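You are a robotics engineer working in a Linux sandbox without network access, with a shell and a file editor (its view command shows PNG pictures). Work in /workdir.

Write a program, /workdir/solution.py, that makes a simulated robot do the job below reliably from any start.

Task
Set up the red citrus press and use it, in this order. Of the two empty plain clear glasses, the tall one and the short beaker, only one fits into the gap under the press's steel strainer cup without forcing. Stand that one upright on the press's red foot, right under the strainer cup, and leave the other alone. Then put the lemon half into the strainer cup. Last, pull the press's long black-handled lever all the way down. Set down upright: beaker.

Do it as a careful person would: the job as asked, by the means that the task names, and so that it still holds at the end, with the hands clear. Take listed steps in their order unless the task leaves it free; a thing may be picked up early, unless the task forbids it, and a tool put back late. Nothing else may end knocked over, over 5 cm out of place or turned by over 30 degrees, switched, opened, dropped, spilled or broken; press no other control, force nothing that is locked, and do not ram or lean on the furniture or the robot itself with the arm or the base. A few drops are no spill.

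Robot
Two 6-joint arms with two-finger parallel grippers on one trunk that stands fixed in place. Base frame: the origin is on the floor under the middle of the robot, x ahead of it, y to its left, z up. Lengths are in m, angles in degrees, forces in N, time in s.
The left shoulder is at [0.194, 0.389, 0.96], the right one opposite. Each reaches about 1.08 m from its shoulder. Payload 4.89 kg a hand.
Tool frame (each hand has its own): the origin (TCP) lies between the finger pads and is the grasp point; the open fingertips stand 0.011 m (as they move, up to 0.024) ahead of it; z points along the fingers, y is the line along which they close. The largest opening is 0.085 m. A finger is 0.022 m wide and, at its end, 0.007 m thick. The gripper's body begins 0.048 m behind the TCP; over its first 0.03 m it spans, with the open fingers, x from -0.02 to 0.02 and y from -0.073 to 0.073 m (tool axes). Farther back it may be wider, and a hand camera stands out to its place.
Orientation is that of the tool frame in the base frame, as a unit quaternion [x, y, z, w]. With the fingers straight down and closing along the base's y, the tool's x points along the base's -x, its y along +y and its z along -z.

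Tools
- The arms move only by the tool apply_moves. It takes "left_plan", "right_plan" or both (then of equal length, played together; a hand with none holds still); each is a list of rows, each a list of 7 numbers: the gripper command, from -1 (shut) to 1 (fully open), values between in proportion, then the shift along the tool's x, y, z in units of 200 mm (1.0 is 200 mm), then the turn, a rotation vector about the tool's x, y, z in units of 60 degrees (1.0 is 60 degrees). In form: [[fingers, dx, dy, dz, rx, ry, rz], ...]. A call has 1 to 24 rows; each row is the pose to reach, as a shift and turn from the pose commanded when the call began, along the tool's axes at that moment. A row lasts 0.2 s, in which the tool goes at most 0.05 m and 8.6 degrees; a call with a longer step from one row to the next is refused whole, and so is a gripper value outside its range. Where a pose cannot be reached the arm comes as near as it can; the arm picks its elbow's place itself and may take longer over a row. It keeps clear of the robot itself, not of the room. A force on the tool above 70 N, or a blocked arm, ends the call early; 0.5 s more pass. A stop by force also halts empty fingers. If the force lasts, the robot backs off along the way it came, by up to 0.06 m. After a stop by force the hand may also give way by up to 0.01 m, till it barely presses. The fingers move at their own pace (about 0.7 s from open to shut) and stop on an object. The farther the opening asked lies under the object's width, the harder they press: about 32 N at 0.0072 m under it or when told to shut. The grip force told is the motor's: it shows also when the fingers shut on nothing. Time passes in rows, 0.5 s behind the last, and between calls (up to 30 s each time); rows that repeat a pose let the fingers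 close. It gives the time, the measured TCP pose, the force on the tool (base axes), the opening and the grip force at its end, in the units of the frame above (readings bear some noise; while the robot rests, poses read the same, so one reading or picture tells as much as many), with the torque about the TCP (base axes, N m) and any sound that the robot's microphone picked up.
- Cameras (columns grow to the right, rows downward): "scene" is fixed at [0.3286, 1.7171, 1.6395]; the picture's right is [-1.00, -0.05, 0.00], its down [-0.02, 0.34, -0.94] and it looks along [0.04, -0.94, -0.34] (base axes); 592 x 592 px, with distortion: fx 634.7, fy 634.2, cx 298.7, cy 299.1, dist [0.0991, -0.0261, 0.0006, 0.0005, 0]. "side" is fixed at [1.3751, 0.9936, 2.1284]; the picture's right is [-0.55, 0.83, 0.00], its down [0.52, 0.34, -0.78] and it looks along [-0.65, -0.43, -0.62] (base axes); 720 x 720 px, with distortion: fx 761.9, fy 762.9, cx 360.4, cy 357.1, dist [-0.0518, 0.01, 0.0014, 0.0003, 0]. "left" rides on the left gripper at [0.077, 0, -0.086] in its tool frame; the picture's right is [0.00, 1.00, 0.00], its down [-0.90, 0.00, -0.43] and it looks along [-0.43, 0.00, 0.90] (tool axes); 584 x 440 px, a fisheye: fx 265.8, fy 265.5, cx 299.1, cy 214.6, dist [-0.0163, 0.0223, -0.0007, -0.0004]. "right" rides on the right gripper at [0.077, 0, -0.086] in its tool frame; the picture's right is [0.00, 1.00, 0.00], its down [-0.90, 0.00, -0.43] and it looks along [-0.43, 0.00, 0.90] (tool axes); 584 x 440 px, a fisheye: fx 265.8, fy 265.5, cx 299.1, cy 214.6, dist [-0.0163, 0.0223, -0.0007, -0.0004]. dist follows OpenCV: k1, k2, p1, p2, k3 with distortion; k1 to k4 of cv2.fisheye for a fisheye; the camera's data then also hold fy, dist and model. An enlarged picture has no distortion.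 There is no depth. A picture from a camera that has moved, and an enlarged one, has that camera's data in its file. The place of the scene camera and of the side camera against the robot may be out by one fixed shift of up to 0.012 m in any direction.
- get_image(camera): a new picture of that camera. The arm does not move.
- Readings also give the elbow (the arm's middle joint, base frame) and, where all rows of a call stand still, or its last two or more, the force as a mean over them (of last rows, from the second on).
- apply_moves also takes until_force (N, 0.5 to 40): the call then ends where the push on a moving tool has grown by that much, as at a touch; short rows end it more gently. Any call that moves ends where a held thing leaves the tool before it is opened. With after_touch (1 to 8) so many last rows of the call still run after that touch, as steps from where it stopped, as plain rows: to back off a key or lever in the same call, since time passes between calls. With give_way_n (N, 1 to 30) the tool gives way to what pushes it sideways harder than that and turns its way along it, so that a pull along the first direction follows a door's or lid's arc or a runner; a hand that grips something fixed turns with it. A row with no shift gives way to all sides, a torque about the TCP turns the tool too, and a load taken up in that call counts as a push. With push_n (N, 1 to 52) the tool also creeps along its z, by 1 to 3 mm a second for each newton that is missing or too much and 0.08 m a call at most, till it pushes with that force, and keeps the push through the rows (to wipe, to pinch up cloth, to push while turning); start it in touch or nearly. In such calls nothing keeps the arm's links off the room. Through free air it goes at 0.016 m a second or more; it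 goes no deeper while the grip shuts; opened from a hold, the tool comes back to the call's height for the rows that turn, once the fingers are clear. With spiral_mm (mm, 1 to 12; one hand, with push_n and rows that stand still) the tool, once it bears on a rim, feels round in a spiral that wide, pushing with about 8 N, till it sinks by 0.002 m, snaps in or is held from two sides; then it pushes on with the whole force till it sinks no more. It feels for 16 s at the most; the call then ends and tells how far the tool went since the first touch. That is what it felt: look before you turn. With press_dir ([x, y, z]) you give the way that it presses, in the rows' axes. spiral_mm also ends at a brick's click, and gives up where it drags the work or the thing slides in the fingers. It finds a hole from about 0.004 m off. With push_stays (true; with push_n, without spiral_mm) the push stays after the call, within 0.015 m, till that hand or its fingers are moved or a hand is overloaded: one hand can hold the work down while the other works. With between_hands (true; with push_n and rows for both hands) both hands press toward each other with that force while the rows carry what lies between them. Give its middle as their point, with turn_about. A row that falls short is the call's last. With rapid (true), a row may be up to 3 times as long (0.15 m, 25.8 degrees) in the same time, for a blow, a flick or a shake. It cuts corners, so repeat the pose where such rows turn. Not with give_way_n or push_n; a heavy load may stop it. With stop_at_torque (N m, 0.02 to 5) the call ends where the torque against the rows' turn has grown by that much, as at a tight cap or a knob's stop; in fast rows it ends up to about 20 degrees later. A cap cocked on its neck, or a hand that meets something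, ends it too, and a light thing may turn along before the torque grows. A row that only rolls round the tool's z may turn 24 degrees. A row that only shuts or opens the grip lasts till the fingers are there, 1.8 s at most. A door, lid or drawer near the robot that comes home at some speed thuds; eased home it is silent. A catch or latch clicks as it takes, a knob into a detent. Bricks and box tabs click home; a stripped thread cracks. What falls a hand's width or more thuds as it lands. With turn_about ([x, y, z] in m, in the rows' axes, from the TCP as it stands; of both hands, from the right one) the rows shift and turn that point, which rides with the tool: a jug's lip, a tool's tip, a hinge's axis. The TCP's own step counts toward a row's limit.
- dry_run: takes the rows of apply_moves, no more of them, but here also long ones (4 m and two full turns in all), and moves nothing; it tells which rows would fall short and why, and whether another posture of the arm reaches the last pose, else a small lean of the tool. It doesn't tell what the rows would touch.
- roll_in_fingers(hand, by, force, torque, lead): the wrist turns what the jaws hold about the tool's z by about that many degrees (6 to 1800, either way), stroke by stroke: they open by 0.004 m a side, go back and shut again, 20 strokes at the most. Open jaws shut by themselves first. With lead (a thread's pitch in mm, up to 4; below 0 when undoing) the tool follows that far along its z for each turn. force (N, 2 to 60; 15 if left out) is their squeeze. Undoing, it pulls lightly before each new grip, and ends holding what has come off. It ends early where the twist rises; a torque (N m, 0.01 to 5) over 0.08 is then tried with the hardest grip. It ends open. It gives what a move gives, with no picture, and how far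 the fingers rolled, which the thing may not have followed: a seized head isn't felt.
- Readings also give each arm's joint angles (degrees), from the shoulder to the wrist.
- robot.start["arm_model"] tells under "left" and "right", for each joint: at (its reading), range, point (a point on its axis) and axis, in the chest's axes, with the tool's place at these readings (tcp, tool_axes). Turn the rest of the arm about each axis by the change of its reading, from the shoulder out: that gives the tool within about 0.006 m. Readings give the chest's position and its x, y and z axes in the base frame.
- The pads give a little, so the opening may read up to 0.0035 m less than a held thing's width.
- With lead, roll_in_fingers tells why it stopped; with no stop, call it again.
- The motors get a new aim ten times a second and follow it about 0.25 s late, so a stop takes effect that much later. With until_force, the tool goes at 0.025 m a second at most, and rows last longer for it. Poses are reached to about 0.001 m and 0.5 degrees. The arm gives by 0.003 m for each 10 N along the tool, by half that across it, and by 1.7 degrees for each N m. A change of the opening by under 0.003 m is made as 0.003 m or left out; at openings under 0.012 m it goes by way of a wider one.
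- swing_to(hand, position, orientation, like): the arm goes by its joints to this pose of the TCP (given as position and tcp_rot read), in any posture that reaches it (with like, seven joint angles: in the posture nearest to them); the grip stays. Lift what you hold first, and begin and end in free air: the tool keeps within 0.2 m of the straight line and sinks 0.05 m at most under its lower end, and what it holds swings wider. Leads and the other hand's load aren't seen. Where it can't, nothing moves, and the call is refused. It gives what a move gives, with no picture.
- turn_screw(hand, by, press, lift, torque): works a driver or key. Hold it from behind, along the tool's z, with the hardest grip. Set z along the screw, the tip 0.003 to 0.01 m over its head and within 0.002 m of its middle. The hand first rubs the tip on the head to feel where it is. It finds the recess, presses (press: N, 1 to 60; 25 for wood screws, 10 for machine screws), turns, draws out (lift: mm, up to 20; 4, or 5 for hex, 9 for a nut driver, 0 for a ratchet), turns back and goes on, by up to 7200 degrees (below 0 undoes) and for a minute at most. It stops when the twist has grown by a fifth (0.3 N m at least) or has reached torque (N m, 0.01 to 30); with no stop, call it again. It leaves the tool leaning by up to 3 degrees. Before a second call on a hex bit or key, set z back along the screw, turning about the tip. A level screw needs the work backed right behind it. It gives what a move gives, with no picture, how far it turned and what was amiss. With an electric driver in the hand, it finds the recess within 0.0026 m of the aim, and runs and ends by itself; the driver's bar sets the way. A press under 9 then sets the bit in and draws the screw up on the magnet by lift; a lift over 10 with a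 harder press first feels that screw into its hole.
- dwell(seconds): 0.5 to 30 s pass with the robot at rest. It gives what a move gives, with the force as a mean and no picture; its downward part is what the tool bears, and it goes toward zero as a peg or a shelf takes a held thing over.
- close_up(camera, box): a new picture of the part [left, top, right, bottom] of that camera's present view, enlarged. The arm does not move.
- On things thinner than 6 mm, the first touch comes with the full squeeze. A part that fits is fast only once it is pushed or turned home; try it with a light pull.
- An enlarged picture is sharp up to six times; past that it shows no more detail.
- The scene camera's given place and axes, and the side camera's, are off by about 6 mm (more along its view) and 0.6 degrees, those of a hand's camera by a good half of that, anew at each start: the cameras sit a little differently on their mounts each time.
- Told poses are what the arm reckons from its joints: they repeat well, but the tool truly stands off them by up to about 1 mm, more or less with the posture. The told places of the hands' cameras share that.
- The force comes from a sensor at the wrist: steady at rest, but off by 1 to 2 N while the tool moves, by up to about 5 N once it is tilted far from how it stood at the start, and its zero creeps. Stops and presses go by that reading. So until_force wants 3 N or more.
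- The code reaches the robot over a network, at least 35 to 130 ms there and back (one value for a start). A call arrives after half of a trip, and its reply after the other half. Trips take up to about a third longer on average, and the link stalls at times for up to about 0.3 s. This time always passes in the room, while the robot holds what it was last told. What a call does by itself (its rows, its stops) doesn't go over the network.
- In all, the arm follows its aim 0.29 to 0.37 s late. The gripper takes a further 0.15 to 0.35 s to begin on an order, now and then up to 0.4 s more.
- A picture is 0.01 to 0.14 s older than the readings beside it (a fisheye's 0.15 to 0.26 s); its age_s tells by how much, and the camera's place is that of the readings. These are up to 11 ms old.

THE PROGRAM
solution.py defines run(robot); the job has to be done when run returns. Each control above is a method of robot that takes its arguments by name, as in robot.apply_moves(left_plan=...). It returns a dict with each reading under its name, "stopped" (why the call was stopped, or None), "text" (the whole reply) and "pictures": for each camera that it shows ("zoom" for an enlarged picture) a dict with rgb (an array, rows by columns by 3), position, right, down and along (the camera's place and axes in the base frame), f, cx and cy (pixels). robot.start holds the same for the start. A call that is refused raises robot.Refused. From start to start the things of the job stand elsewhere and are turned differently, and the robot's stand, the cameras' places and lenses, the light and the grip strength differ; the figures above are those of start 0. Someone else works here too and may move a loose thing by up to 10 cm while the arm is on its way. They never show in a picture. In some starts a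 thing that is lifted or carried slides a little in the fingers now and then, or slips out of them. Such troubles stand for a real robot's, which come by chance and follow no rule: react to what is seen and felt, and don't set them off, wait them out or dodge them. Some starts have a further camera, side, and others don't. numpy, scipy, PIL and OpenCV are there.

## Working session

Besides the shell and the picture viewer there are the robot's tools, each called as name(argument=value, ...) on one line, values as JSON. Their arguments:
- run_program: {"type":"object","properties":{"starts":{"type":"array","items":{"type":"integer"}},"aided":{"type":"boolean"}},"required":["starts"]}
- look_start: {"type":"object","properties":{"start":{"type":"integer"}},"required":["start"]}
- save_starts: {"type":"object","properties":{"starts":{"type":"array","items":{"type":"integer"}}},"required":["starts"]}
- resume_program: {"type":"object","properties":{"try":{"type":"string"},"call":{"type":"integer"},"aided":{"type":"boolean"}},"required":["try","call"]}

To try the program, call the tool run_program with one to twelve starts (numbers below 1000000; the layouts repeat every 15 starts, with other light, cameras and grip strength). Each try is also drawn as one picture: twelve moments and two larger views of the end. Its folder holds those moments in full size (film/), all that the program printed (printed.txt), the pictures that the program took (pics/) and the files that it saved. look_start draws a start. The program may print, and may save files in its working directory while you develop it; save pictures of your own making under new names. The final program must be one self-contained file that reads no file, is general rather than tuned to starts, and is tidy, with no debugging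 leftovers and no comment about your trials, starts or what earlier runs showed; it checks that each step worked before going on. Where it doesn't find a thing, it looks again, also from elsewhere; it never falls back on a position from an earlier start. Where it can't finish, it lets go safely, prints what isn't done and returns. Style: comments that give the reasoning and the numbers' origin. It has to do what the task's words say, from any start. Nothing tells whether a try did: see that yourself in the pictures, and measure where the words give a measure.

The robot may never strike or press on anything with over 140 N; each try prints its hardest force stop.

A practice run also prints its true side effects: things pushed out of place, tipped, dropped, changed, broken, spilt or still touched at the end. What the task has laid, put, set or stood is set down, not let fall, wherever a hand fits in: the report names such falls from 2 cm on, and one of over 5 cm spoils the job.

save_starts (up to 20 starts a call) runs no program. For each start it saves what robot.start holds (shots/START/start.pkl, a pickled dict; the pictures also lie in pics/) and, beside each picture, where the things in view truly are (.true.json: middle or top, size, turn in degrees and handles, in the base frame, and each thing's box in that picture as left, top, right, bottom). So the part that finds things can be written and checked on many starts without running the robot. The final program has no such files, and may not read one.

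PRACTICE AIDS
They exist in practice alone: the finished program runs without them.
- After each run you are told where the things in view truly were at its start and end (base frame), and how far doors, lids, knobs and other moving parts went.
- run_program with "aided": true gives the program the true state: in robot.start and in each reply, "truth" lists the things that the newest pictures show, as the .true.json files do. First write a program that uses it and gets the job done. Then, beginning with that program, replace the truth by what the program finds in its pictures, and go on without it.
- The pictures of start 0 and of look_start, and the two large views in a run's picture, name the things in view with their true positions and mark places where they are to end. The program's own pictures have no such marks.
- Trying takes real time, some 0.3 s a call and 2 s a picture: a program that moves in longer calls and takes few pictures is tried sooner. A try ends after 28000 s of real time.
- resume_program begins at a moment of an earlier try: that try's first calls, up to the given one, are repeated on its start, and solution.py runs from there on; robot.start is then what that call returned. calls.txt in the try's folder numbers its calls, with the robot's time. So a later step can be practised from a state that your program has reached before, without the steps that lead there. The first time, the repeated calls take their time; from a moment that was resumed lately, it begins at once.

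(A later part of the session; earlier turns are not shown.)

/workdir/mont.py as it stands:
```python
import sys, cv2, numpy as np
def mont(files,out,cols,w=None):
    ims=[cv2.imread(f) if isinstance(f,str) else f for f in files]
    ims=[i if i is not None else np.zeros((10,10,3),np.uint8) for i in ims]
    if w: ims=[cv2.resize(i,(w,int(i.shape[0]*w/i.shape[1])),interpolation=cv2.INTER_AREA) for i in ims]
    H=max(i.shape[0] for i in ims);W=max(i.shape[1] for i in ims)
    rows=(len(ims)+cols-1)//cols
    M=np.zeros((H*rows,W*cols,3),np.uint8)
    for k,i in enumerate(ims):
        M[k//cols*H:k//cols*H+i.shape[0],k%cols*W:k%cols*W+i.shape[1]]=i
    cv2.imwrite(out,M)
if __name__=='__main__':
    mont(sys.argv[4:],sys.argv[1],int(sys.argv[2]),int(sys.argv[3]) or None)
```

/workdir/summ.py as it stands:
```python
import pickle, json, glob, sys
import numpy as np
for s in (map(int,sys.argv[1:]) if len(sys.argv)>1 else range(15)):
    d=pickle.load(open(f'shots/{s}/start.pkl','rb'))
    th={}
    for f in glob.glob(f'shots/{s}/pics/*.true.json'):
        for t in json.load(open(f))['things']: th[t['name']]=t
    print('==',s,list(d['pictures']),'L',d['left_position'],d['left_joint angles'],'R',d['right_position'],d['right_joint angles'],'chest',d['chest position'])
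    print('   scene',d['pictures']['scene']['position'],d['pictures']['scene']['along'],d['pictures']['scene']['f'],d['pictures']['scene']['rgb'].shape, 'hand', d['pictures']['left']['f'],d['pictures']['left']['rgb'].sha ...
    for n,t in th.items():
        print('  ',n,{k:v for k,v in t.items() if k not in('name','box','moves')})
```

View /workdir/v/a.jpg

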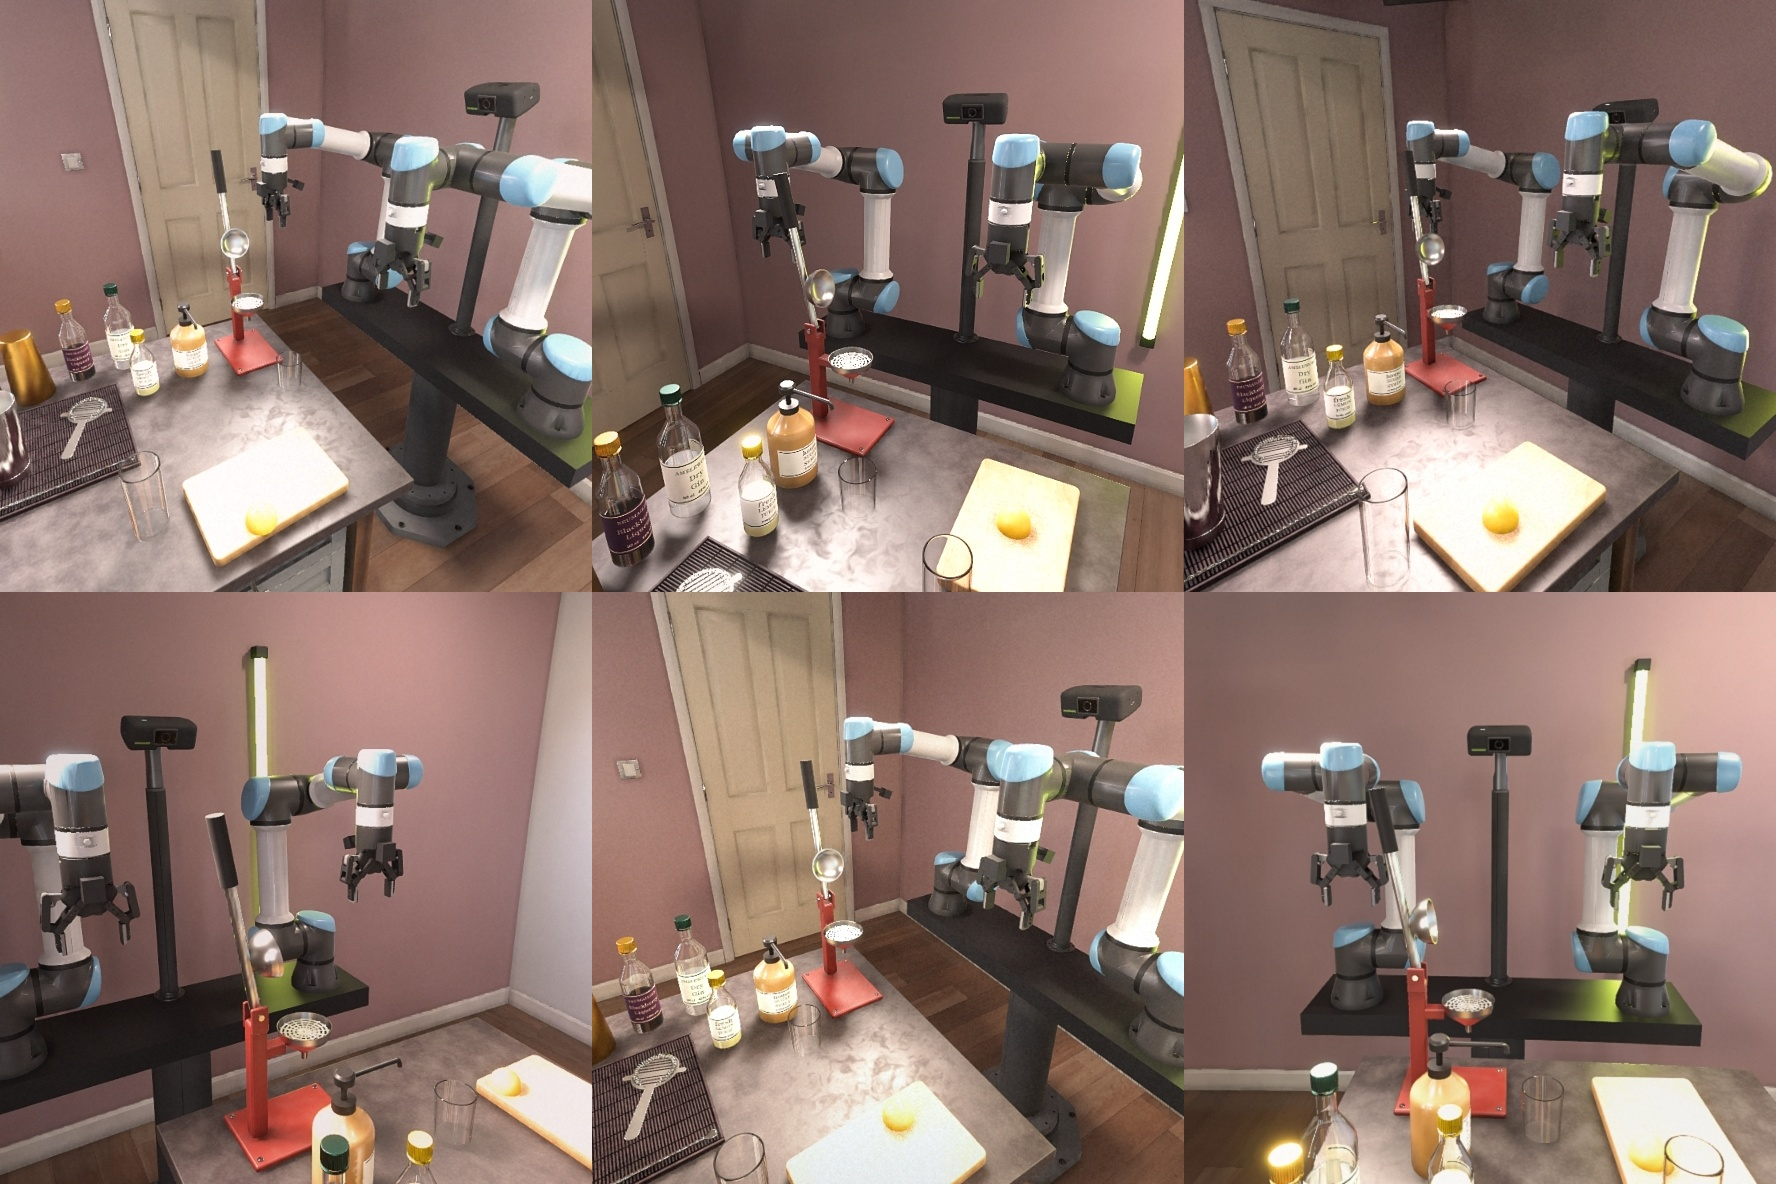

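View /workdir/v/b.jpg

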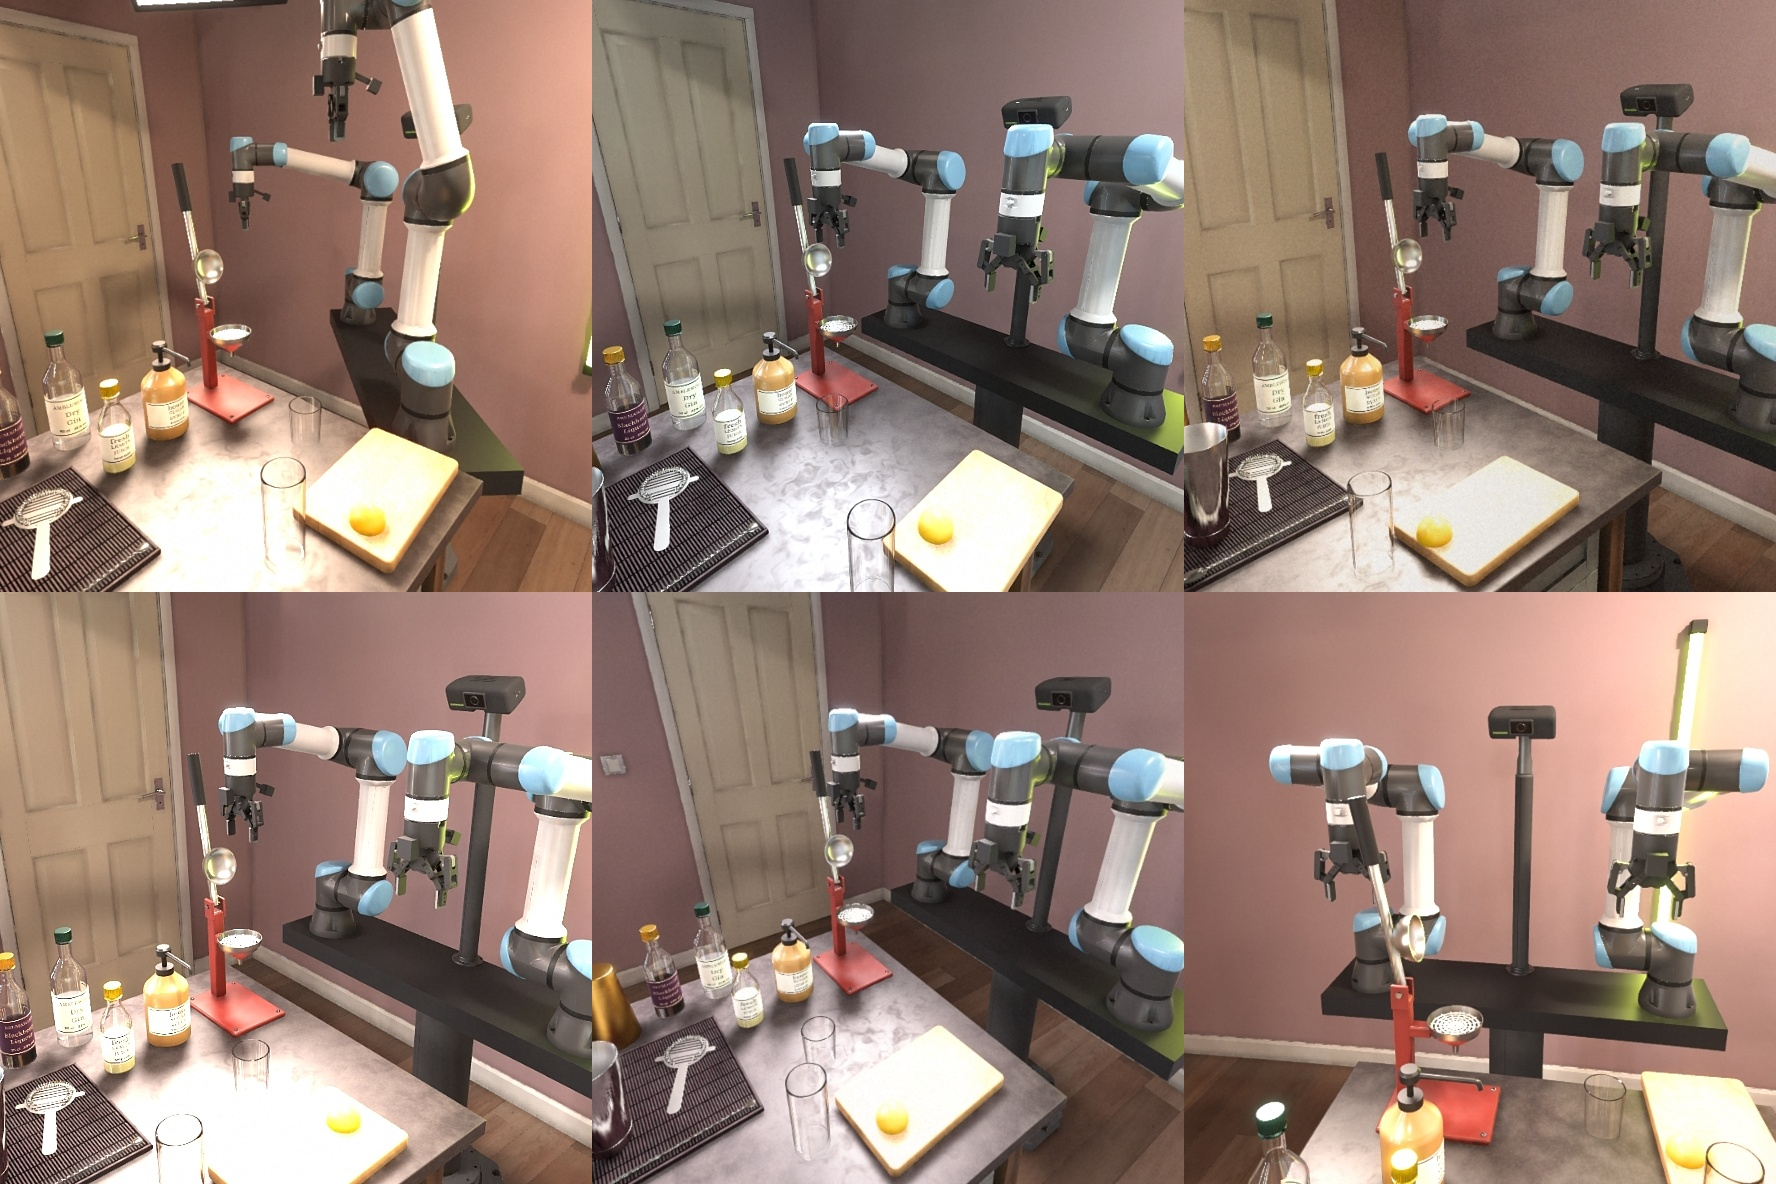

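```bash
cd /workdir; python3 mont.py v/a.jpg 3 0 shots/{1,2,4,6,7,9,11,13,14}/pics/000_left.png;  python3 mont.py v/b.jpg 3 600 shots/{1,2,4,7,9,14}/pics/000_side.png
```

```text
(no output)
```

View /workdir/v/a.jpg

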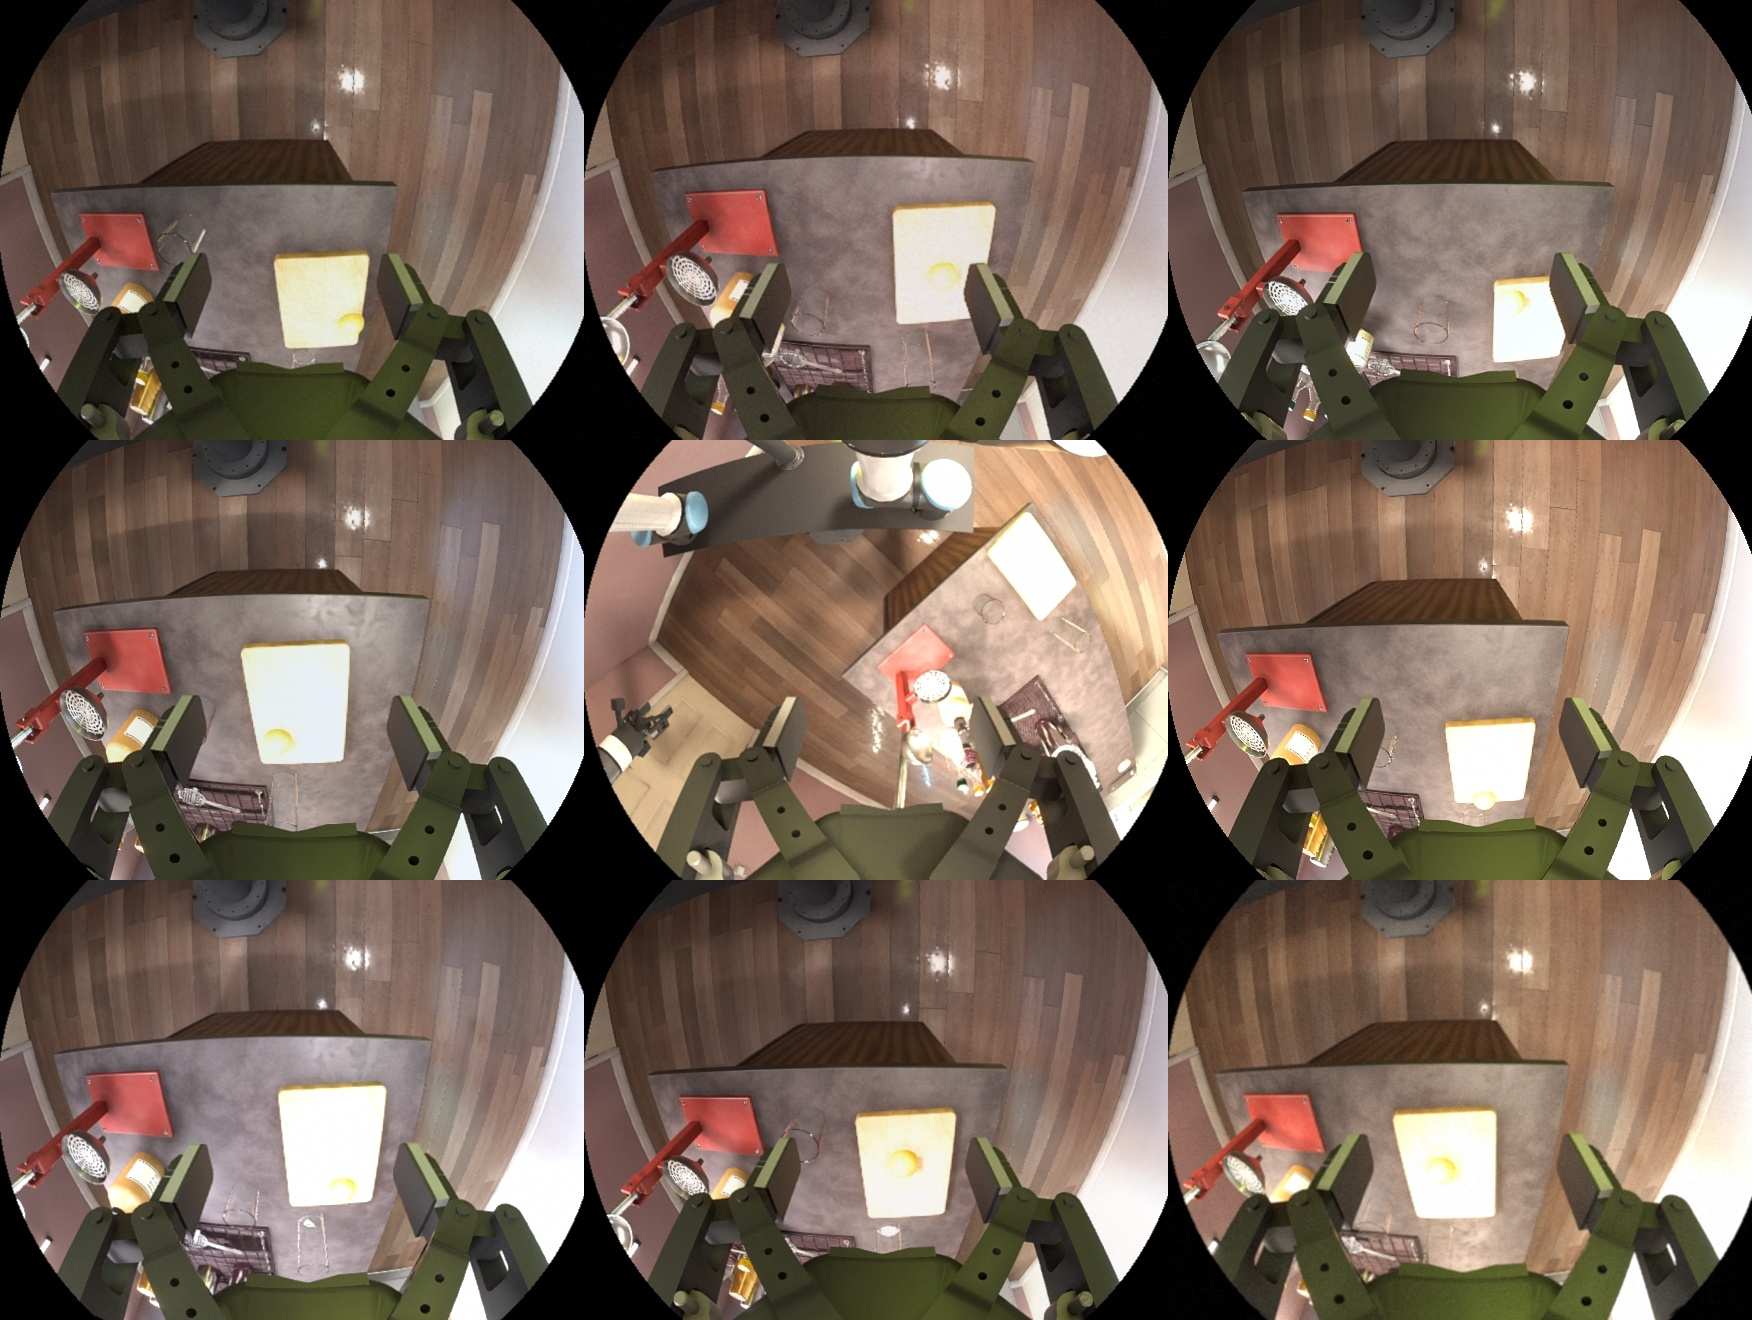

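View /workdir/v/b.jpg

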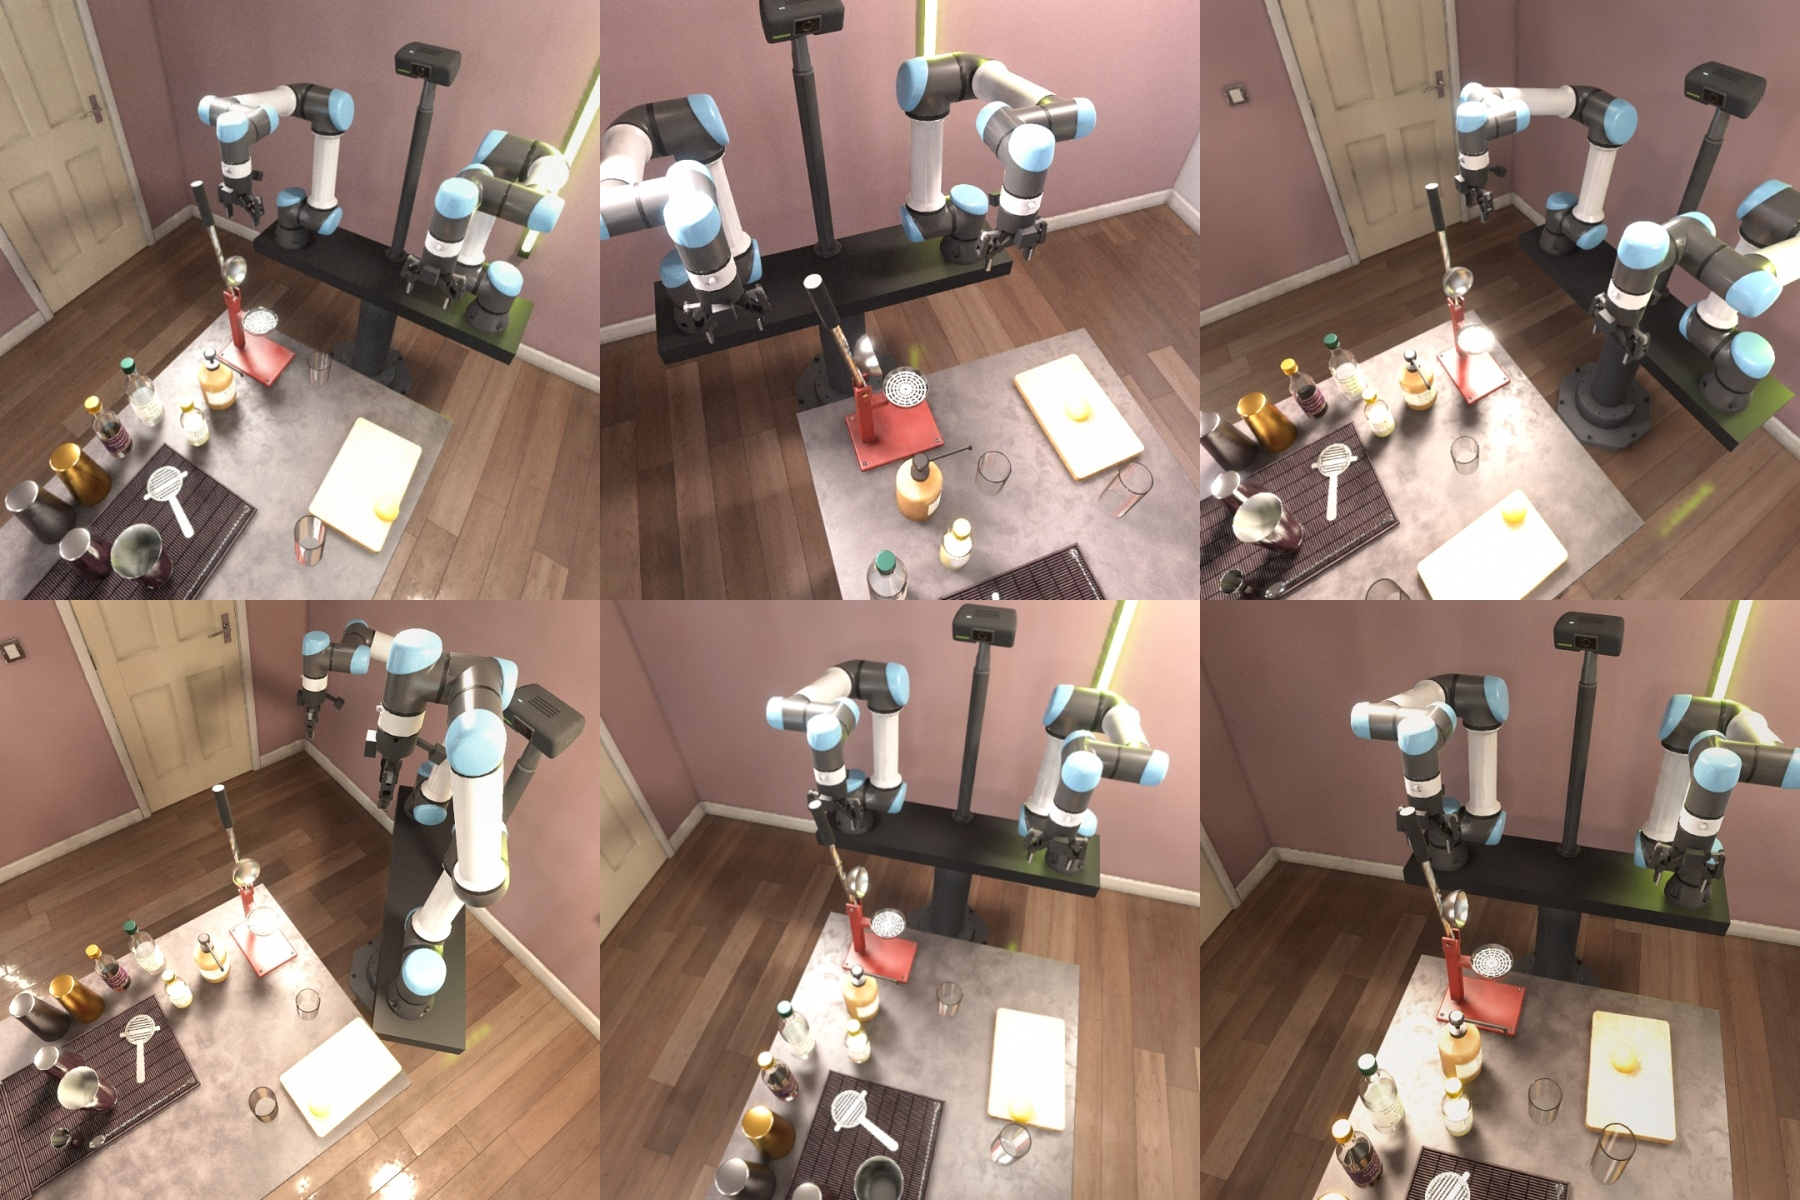

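```bash
cd /workdir; cat > solution.py <<'E'
import numpy as np, time, os, pickle, cv2
def proj(p,P):
    d=np.array(P)-p['position']
    x,y,z=d@p['right'],d@p['down'],d@p['along']
    return np.array([p['cx']+p['f']*x/z,p['cy']+p['f']*y/z])
def run(robot):
    print(os.getcwd(), os.listdir('.'), os.path.exists('/workdir/summ.py'))
    print([a for a in dir(robot) if not a.startswith('_')])
    s=robot.start
    print(s.keys()); print(s['truth'])
    th={t['name']:t for t in s['truth']} if isinstance(s['truth'],list) else None
    out={}
    def zoom(name,cam,P,h):
        c=proj(s['pictures'][cam],P)
        t=time.time()
        r=robot.close_up(camera=cam,box=[int(c[0]-h),int(c[1]-h),int(c[0]+h),int(c[1]+h)])
        print(name,time.time()-t,r.keys(),r['text'][:300],{k:{a:(b.shape if a=='rgb' else b) for a,b in v.items()} for k,v in r['pictures'].items()})
        out[name]=dict(r['pictures']['zoom'])
    P=np.array(th["press's strainer"]['top'])
    zoom('press','scene',P+[0,-0.03,0.06],170)
    zoom('cup','scene',P+[0,-0.03,0.0],55)
    zoom('dome','scene',P+[0,-0.07,0.15],55)
    zoom('grip','scene',np.array(s['left_position'])+[0,0,0.1],90)
    zoom('grip2','side',np.array(s['left_position'])+[0,0,0.1],110)
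    zoom('cup2','side',P+[0,-0.03,-0.03],110)
    t=time.time()
    r=robot.apply_moves(left_plan=[[1,0,0,-0.1,0,0,0]])
    print(time.time()-t,r['text'],list(r['pictures']),type(r['pictures']))
    t=time.time()
    r=robot.dry_run(left_plan=[[1,0,0,-0.1,0,0,0],[1,-5,0,0,0,0,0],[1,1.8,0,1,0,0,0]])
    print(time.time()-t,r)
    t=time.time()
    r=robot.get_image(camera='left')
    print(time.time()-t,r['text'],list(r.keys()))
    pickle.dump(out,open('zooms.pkl','wb'))
E
```

```text
(no output)
```

run_program(starts=[6], aided=true)

```text
start 6: the program ran to its end; ended at 1 s after 9 calls; force stops 0; side effects: none; picture: runs/002_start6/film.png
truly, at the start (base frame, m): juice beaker middle [0.751, 0.088, 0.943], turned 46.0 degrees; foot of the press top [0.65, -0.04, 0.912], turned 0.0 degrees; lemon half middle [0.815, 0.242, 0.94], turned 67.0 degrees; press's strainer top [0.65, -0.04, 1.075], turned 0.0 degrees; press lever middle [0.65, -0.151, 1.298], turned to 100.0 degrees (shut 100.0, open 0.0); wooden board middle [0.75, 0.284, 0.911], turned 3.0 degrees; syrup pump middle [0.815, -0.051, 1.094], slid to -0.0 (shut 0.0, open 0.013)
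truly, at the end (base frame, m): juice beaker middle [0.751, 0.088, 0.943], turned 46.0 degrees; foot of the press top [0.65, -0.04, 0.912], turned 0.0 degrees; lemon half middle [0.815, 0.242, 0.94], turned 67.0 degrees; press's strainer top [0.65, -0.04, 1.075], turned 0.0 degrees; press lever middle [0.65, -0.151, 1.298], turned to 100.0 degrees (shut 100.0, open 0.0); syrup pump middle [0.815, -0.051, 1.094], slid to -0.0 (shut 0.0, open 0.013); wooden board middle [0.75, 0.284, 0.911], turned 3.0 degrees
truly, parts that move: press lever turns from 100 (shut) to 0 (open) degrees: 100 at the start, 100 to 100 on the way, 100 at the end; syrup pump slides from 0 (shut) to 13 (open) mm: -0 at the start, -0 to -0 on the way, -0 at the end
0.3924, 1.8529]), 'right': array([-0.5521,  0.8338,  0.    ]), 'down': array([ 0.5459,  0.3614, -0.7559]), 'along': array([-0.6303, -0.4173, -0.6547]), 'f': 1761.3, 'cx': 482.8, 'cy': 141.1, 'age_s': 0.031, 'rgb': (720, 720, 3)}}
0.8858120441436768 clock: 1.3
left_position: [0.5125, 0.2819, 1.2489]
left_tcp_rot: [0.0, 1.0, 0.0, 0.0]
left_force: [0.5, -0.1, -0.1]
left_torque: [0.01, 0.07, 0.02]
left_opening: 0.0853
left_grip_force: 0.0
left_joint angles: [0.5, -3.1, 0.0, 77.3, 74.2, 90.0, 0.5]
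left_elbow: [0.037, 0.4128, 1.384]
right_position: [0.5124, -0.2819, 1.2292]
right_tcp_rot: [0.0, 1.0, 0.0, 0.0]
right_force: [-0.2, 0.1, 0.2]
right_torque: [-0.02, -0.03, 0.0]
right_opening: 0.0853
right_grip_force: 0.0
right_joint angles: [0.5, -3.8, 0.0, 81.0, 77.1, 90.0, 0.5]
right_elbow: [0.0311, -0.413, 1.3839]
left joints allow a turn about the tool's z of: [170.0, -170.0]
chest position: [-0.0002, -0.0, 0.9599]
chest axes: [[1.0, 0.0, 0.0], [0.0, 1.0, 0.0], [0.0, 0.0, 1.0]] [] <class 'dict'>
0.5771498680114746 {'stopped': None, 'text': 'left hand would fall short: row 2, 3 (row 2: joint 3 at its end (1 is at the shoulder); short by 0.745 m and 0.0 degrees; another posture of the arm reaches the last pose)', 'left hand would fall short': 'row 2, 3 (row 2: joint 3 at its end (1 is at the shoulder); short by 0.745 m and 0.0 degrees; another posture of the arm reaches the last pose)', 'truth': [{'name': 'juice beaker', 'centre': [0.751, 0.088, 0.943], 'size': [0.068, 0.066, 0.085], 'yaw': 46.0, 'tilt': 0, 'foot_top_z': [0.9, 0.985]}, {'name': 'foot of the press', 'top': [0.65, -0.04, 0.912], 'size': [0.09, 0.09], 'yaw': 0.0}, {'name': 'lemon half', 'centre': [0.815, 0.242, 0.94], 'size': [0.058, 0.058, 0.036], 'yaw': 67.0, 'tilt': 0, 'foot_top_z': [0.922, 0.958]}, {'name': "press's strainer", 'top': [0.65, -0.04, 1.075], 'size': [0.072, 0.072], 'yaw': 0.0}, {'name': 'press lever', 'centre': [0.65, -0.151, 1.298], 'handles': [[0.65, -0.179, 1.411]], 'moves': 'turns', 'axis': [1.0, 0.0, 0.0], 'pivot': [0.65, -0.13, 1.135], 'now': 100.0, 'shut_open': [100.0, 0.0]}, {'name': 'syrup pump', 'centre': [0.815, -0.051, 1.094], 'handles': [[0.815, -0.07, 1.105]], 'moves': 'slides', 'axis': [0.0, 0.0, -1.0], 'now': -0.0, 'shut_open': [0.0, 0.013]}, {'name': 'wooden board', 'centre':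 [0.75, 0.284, 0.911], 'size': [0.28, 0.18, 0.022], 'yaw': 3.0, 'tilt': 0, 'foot_top_z': [0.9, 0.922]}], 'pictures': {}}
1.3584275245666504 taken ['stopped', 'text', 'taken', 'truth', 'pictures']
```

```bash
cd /workdir; ls -R runs/002_start6 | head -50; cat runs/002_start6/calls.txt; head -c 3500 runs/002_start6/printed.txt | cut -c1-900
```

```text
runs/002_start6:
calls.txt
film
film.png
pics
printed.txt
solution.py
zooms.pkl

runs/002_start6/film:
00_0s.png
01_0s.png
02_0s.png
03_0s.png
04_0s.png
05_0s.png
06_1s.png
07_1s.png
08_1s.png
09_1s.png
10_1s.png
11_1s.png

runs/002_start6/pics:
000_left.json
000_left.png
000_right.json
000_right.png
000_scene.json
000_scene.png
000_side.json
000_side.png
001_zoom.json
001_zoom.png
002_zoom.json
002_zoom.png
003_zoom.json
003_zoom.png
004_zoom.json
004_zoom.png
005_zoom.json
005_zoom.png
006_zoom.json
006_zoom.png
009_left.json
009_left.png
1 0.1 s close_up
2 0.1 s close_up
3 0.2 s close_up
4 0.3 s close_up
5 0.3 s close_up
6 0.4 s close_up
7 1.3 s apply_moves
8 1.4 s dry_run
9 1.4 s get_image
/workdir/runs/002_start6 ['.link', 'solution.py', 'printed.txt', 'pics'] True
['Refused', 'start']
dict_keys(['stopped', 'text', 'clock', 'left_position', 'left_tcp_rot', 'left_force', 'left_torque', 'left_opening', 'left_grip_force', 'left_joint angles', 'left_elbow', 'right_position', 'right_tcp_rot', 'right_force', 'right_torque', 'right_opening', 'right_grip_force', 'right_joint angles', 'right_elbow', 'chest position', 'chest axes', 'truth', 'pictures', 'arm_model'])
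[{'name': 'juice beaker', 'centre': [0.751, 0.088, 0.943], 'size': [0.068, 0.066, 0.085], 'yaw': 46.0, 'tilt': 0, 'foot_top_z': [0.9, 0.985]}, {'name': 'foot of the press', 'top': [0.65, -0.04, 0.912], 'size': [0.09, 0.09], 'yaw': 0.0}, {'name': 'lemon half', 'centre': [0.815, 0.242, 0.94], 'size': [0.058, 0.058, 0.036], 'yaw': 67.0, 'tilt': 0, 'foot_top_z': [0.922, 0.958]}, {'name': "press's strainer", 'top': [0.65, -0.04, 1.075], 'size': [0.072, 0.072], 'yaw': 0.0}, {'name': 'press lever', 'centre': [0.65, -0.151, 1.298], 'handles': [[0.65, -0.179, 1.411]], 'moves': 'turns', 'axis': [1.0, 0.0, 0.0], 'pivot': [0.65, -0.13, 1.135], 'now': 100.0, 'shut_open': [100.0, 0.0]}, {'name': 'wooden board', 'centre': [0.75, 0.284, 0.911], 'size': [0.28, 0.18, 0.022], 'yaw': 3.0, 'tilt': 0, 'foot_top_z': [0.9, 0.922]}, {'name': 'syrup pump', 'centre': [0.815, -0.051, 1.094], 'handles': [[0.815, -0.
press 1.5982778072357178 dict_keys(['stopped', 'text', '1.76 times; it has an f, cx and cy of its own', 'truth', 'pictures']) 1.76 times; it has an f, cx and cy of its own {'zoom': {'position': array([1.5156, 0.0219, 1.4989]), 'right': array([-0.0442,  0.999 ,  0.    ]), 'down': array([ 0.2475,  0.0109, -0.9688]), 'along': array([-0.9679, -0.0428, -0.2477]), 'f': 936.7, 'cx': 348.7, 'cy': 162.6, 'age_s': 0.042, 'rgb': (592, 592, 3)}}
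cup 0.9118688106536865 dict_keys(['stopped', 'text', '5.40 times; it has an f, cx and cy of its own', 'truth', 'pictures']) 5.40 times; it has an f, cx and cy of its own {'zoom': {'position': array([1.5156, 0.0219, 1.4989]), 'right': array([-0.0442,  0.999 ,  0.    ]), 'down': array([ 0.2475,  0.0109, -0.9688]), 'along': array([-0.9679, -0.0428, -0.2477]), 'f': 2868.1, 'cx': 461.0, 'cy': -287.7, 'age_s': 0.026, 'rgb': (592, 592, 3)}}
dome 0.855811357498169 dict_keys(['stopped', 'text', '5.39 times; it has an f, cx and cy of its own', 'truth', 'pictures']) 5.39 times; it has an f, cx and cy of its own {'zoom': {'position': array([1.5156, 0.0219, 1.4989]), 'right': array([-0.0442,  0.999 ,  0.    ]), 'down': array([ 0.2475,  0.0109, -0.9688]), 'along': array([-0.9679, -0.0428, -0.2477]), 'f': 2864.0, 'cx': 589.6, 'cy': 140.5, 'age_s': 0.029, 'rgb': (592, 592, 3)}}
grip 0.7913134098052979 dict_keys(['stopped', 'text', '3.31 times; it has an f, cx and cy of its own', 'truth', 'pictures']) 3.31 times; it has an f, cx and cy of its own {'zoom': {'position': array([1.5156, 0.0219, 1.4989]), 'right': array([-0.0442,  0.999 ,  0.    ]), 'down': array([ 0.2475,  0.0109, -0.9688]), 'along': array([-0.9679, -0.0428, -0.2477]), 'f': 1756.6, 'cx': -227.8, 'cy': 437.1, 'age_s': 0.046, 'rgb': (592, 592, 3)}}
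grip2 1.1978964805603027 dict_keys(['stopped', 'text', '3.19 times; it has an f, cx and cy of its own', 'truth', 'pictures']) 3.19 times; it has an f, cx and cy of its own {'zoom': {'position': array([1.2168, 0.3924, 1.8529]), 'right': array([-0.5521,  0.8338,  0.    ]), 
```

```bash
cd /workdir; python3 mont.py v/a.jpg 3 592 runs/002_start6/pics/00{1,2,3,4,5,6}_zoom.png
```

```text
(no output)
```

View /workdir/v/a.jpg

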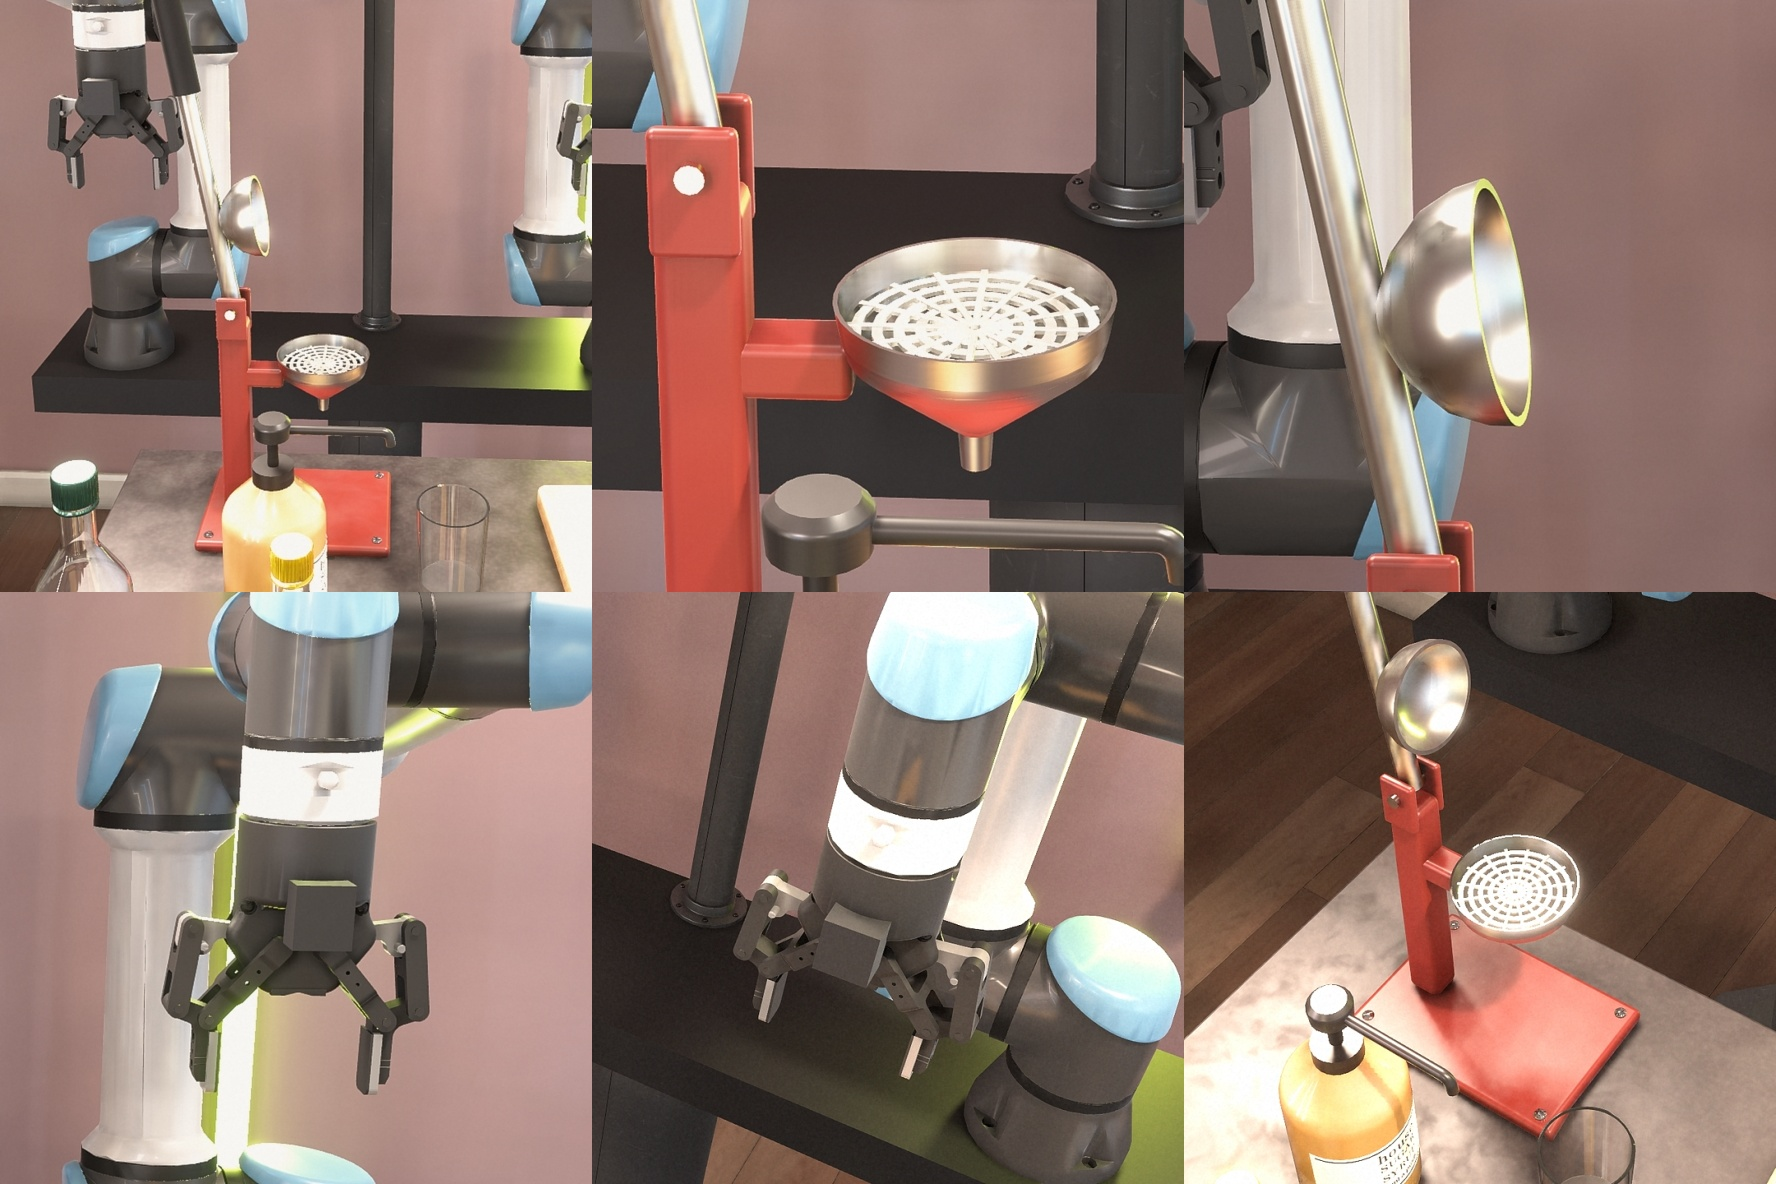

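```bash
cd /workdir; cat > dev.py <<'E'
import json, cv2, numpy as np, pickle, glob
def load(path):
    p=json.load(open(path.replace('.png','.json')))
    for k in ('position','right','down','along','dist'):
        if k in p: p[k]=np.array(p[k],float)
    p['rgb']=cv2.imread(path)[:,:,::-1].copy()
    return p
def proj(p,P):
    d=np.asarray(P,float)-p['position']
    x,y,z=d@p['right'],d@p['down'],d@p['along']
    fy=p.get('fy',p['f'])
    if p.get('model')=='fisheye':
        r=np.hypot(x,y)+1e-12; t=np.arctan2(r,z); k=p['dist']
        td=t*(1+k[0]*t**2+k[1]*t**4+k[2]*t**6+k[3]*t**8)
        a,b=x/r*td,y/r*td
    else:
        a,b=x/z,y/z
        if p.get('dist') is not None:
            k1,k2,p1,p2,k3=p['dist']; r2=a*a+b*b; g=1+k1*r2+k2*r2**2+k3*r2**3
            a,b=a*g+2*p1*a*b+p2*(r2+2*a*a),b*g+p1*(r2+2*b*b)+2*p2*a*b
    return np.stack([p['cx']+p['f']*a,p['cy']+fy*b],-1)
def ray(p,uv):
    uv=np.asarray(uv,float).reshape(-1,1,2)
    K=np.array([[p['f'],0,p['cx']],[0,p.get('fy',p['f']),p['cy']],[0,0,1]])
    if p.get('model')=='fisheye': n=cv2.fisheye.undistortPoints(uv,K,p['dist'])
    else: n=cv2.undistortPoints(uv,K,p.get('dist'))
    n=n.reshape(-1,2)
    d=n[:,:1]*p['right']+n[:,1:]*p['down']+p['along']
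    return d/np.linalg.norm(d,axis=1)[:,None]
def hit(p,uv,axis,val):
    d=ray(p,uv); t=(val-p['position'][axis])/d[:,axis]
    return p['position']+d*t[:,None]
def truth(s):
    th={}
    for f in glob.glob(f'/workdir/shots/{s}/pics/*.true.json'):
        for t in json.load(open(f))['things']: th[t['name']]=t
    return th
E
python3 - <<'E'
from dev import *
np.set_printoptions(precision=4,suppress=True)
R='runs/002_start6/pics/'
p=load(R+'002_zoom.png')
piv=hit(p,[[96,180]],0,0.65+0.024)[0]; off=np.array([0.674,-0.13,1.135])-piv; print('off',off)
O=np.array([0.65,-0.04,0])
def m(name,p,uv,u): print(name,hit(p,[uv],0,0.65+u)[0]+off-O)
m('rimL',p,(241,298),0);m('rimR',p,(525,299),0);m('spout',p,(384,468),0);m('spout top',p,(384,428),0);m('grid c',p,(385,326),0)
m('rim near top',p,(380,363),0.046);m('rim near low',p,(380,392),0.044)
m('cheek TL',p,(55,128),0.02);m('cheek TR',p,(146,128),0.02);m('cheek BL',p,(58,254),0.02);m('cheek BR',p,(150,256),0.02)
m('col L',p,(75,590),0.014);m('col R',p,(160,590),0.014);m('arm top',p,(160,345),0.008);m('arm bot',p,(160,398),0.008)
m('pump head',p,(226,496),0.165);m('pump tip',p,(585,575),0.165)
p=load(R+'003_zoom.png')
m('dome top',p,(300,180),0);m('dome bot',p,(337,426),0);m('dome back',p,(192,315),0);m('rodL',p,(83,0),0);m('rodR',p,(133,0),0)
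p=load(R+'001_zoom.png')
for n,uv in dict(a=(196,543),b=(390,548),c=(390,471),s1=(208,535),s2=(377,539),s3=(379,476)).items():
    print(n,hit(p,[uv],2,0.912-off[2])[0]+off-O)
m('handle lo',p,(186,94),0);m('handle loL',p,(172,96),0);m('handle loR',p,(199,91),0)
p=load(R+'006_zoom.png')
for n,uv in dict(s1=(184,423),s2=(356,522),s3=(436,421),s4=(270,333),c2=(362,541),c3=(455,420),c1=(166,424)).items():
    print(n,hit(p,[uv],2,0.912)[0]-O)
p=load(R+'000_scene.png')
print(proj(p,[0.65,-0.179,1.411]))
m('handle top',p,(194,197),0)
E
```

```text
off [0.     0.0016 0.0064]
rimL [ 0.     -0.0475  1.0834]
rimR [0.     0.0463 1.085 ]
spout [ 0.     -0.0006  1.0224]
spout top [ 0.     -0.0005  1.0372]
grid c [0.     0.0001 1.0743]
rim near top [0.046  0.0018 1.0845]
rim near low [0.044  0.0016 1.0735]
cheek TL [ 0.02   -0.1033  1.1508]
cheek TR [ 0.02   -0.0742  1.1514]
cheek BL [ 0.02   -0.1039  1.1073]
cheek BR [ 0.02   -0.0741  1.1072]
col L [ 0.014  -0.1036  0.9824]
col R [ 0.014  -0.075   0.9832]
arm top [ 0.008  -0.0736  1.0699]
arm bot [ 0.008  -0.0741  1.0507]
pump head [ 0.165  -0.0316  1.105 ]
pump tip [0.165  0.0664 1.0835]
dome top [ 0.    -0.066  1.27 ]
dome bot [ 0.     -0.0561  1.1881]
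dome back [ 0.     -0.1018  1.2249]
rodL [ 0.     -0.1324  1.3271]
rodR [ 0.     -0.1167  1.3273]
a [ 0.0695 -0.1227  0.912 ]
b [0.0687 0.0688 0.912 ]
c [-0.0646  0.0686  0.912 ]
s1 [ 0.0566 -0.1132  0.912 ]
s2 [0.0554 0.0558 0.912 ]
s3 [-0.0543  0.0564  0.912 ]
handle lo [ 0.     -0.1286  1.349 ]
handle loL [ 0.     -0.142   1.3469]
handle loR [ 0.     -0.1161  1.3519]
s1 [ 0.0218 -0.1752  0.912 ]
s2 [ 0.0234 -0.0266  0.912 ]
s3 [-0.0754 -0.0315  0.912 ]
s4 [-0.0767 -0.1786  0.912 ]
c2 [ 0.0334 -0.0144  0.912 ]
c3 [-0.0834 -0.0211  0.912 ]
c1 [ 0.0294 -0.1849  0.912 ]
[198.7643 218.4235]
handle top [ 0.     -0.1432  1.4515]
```

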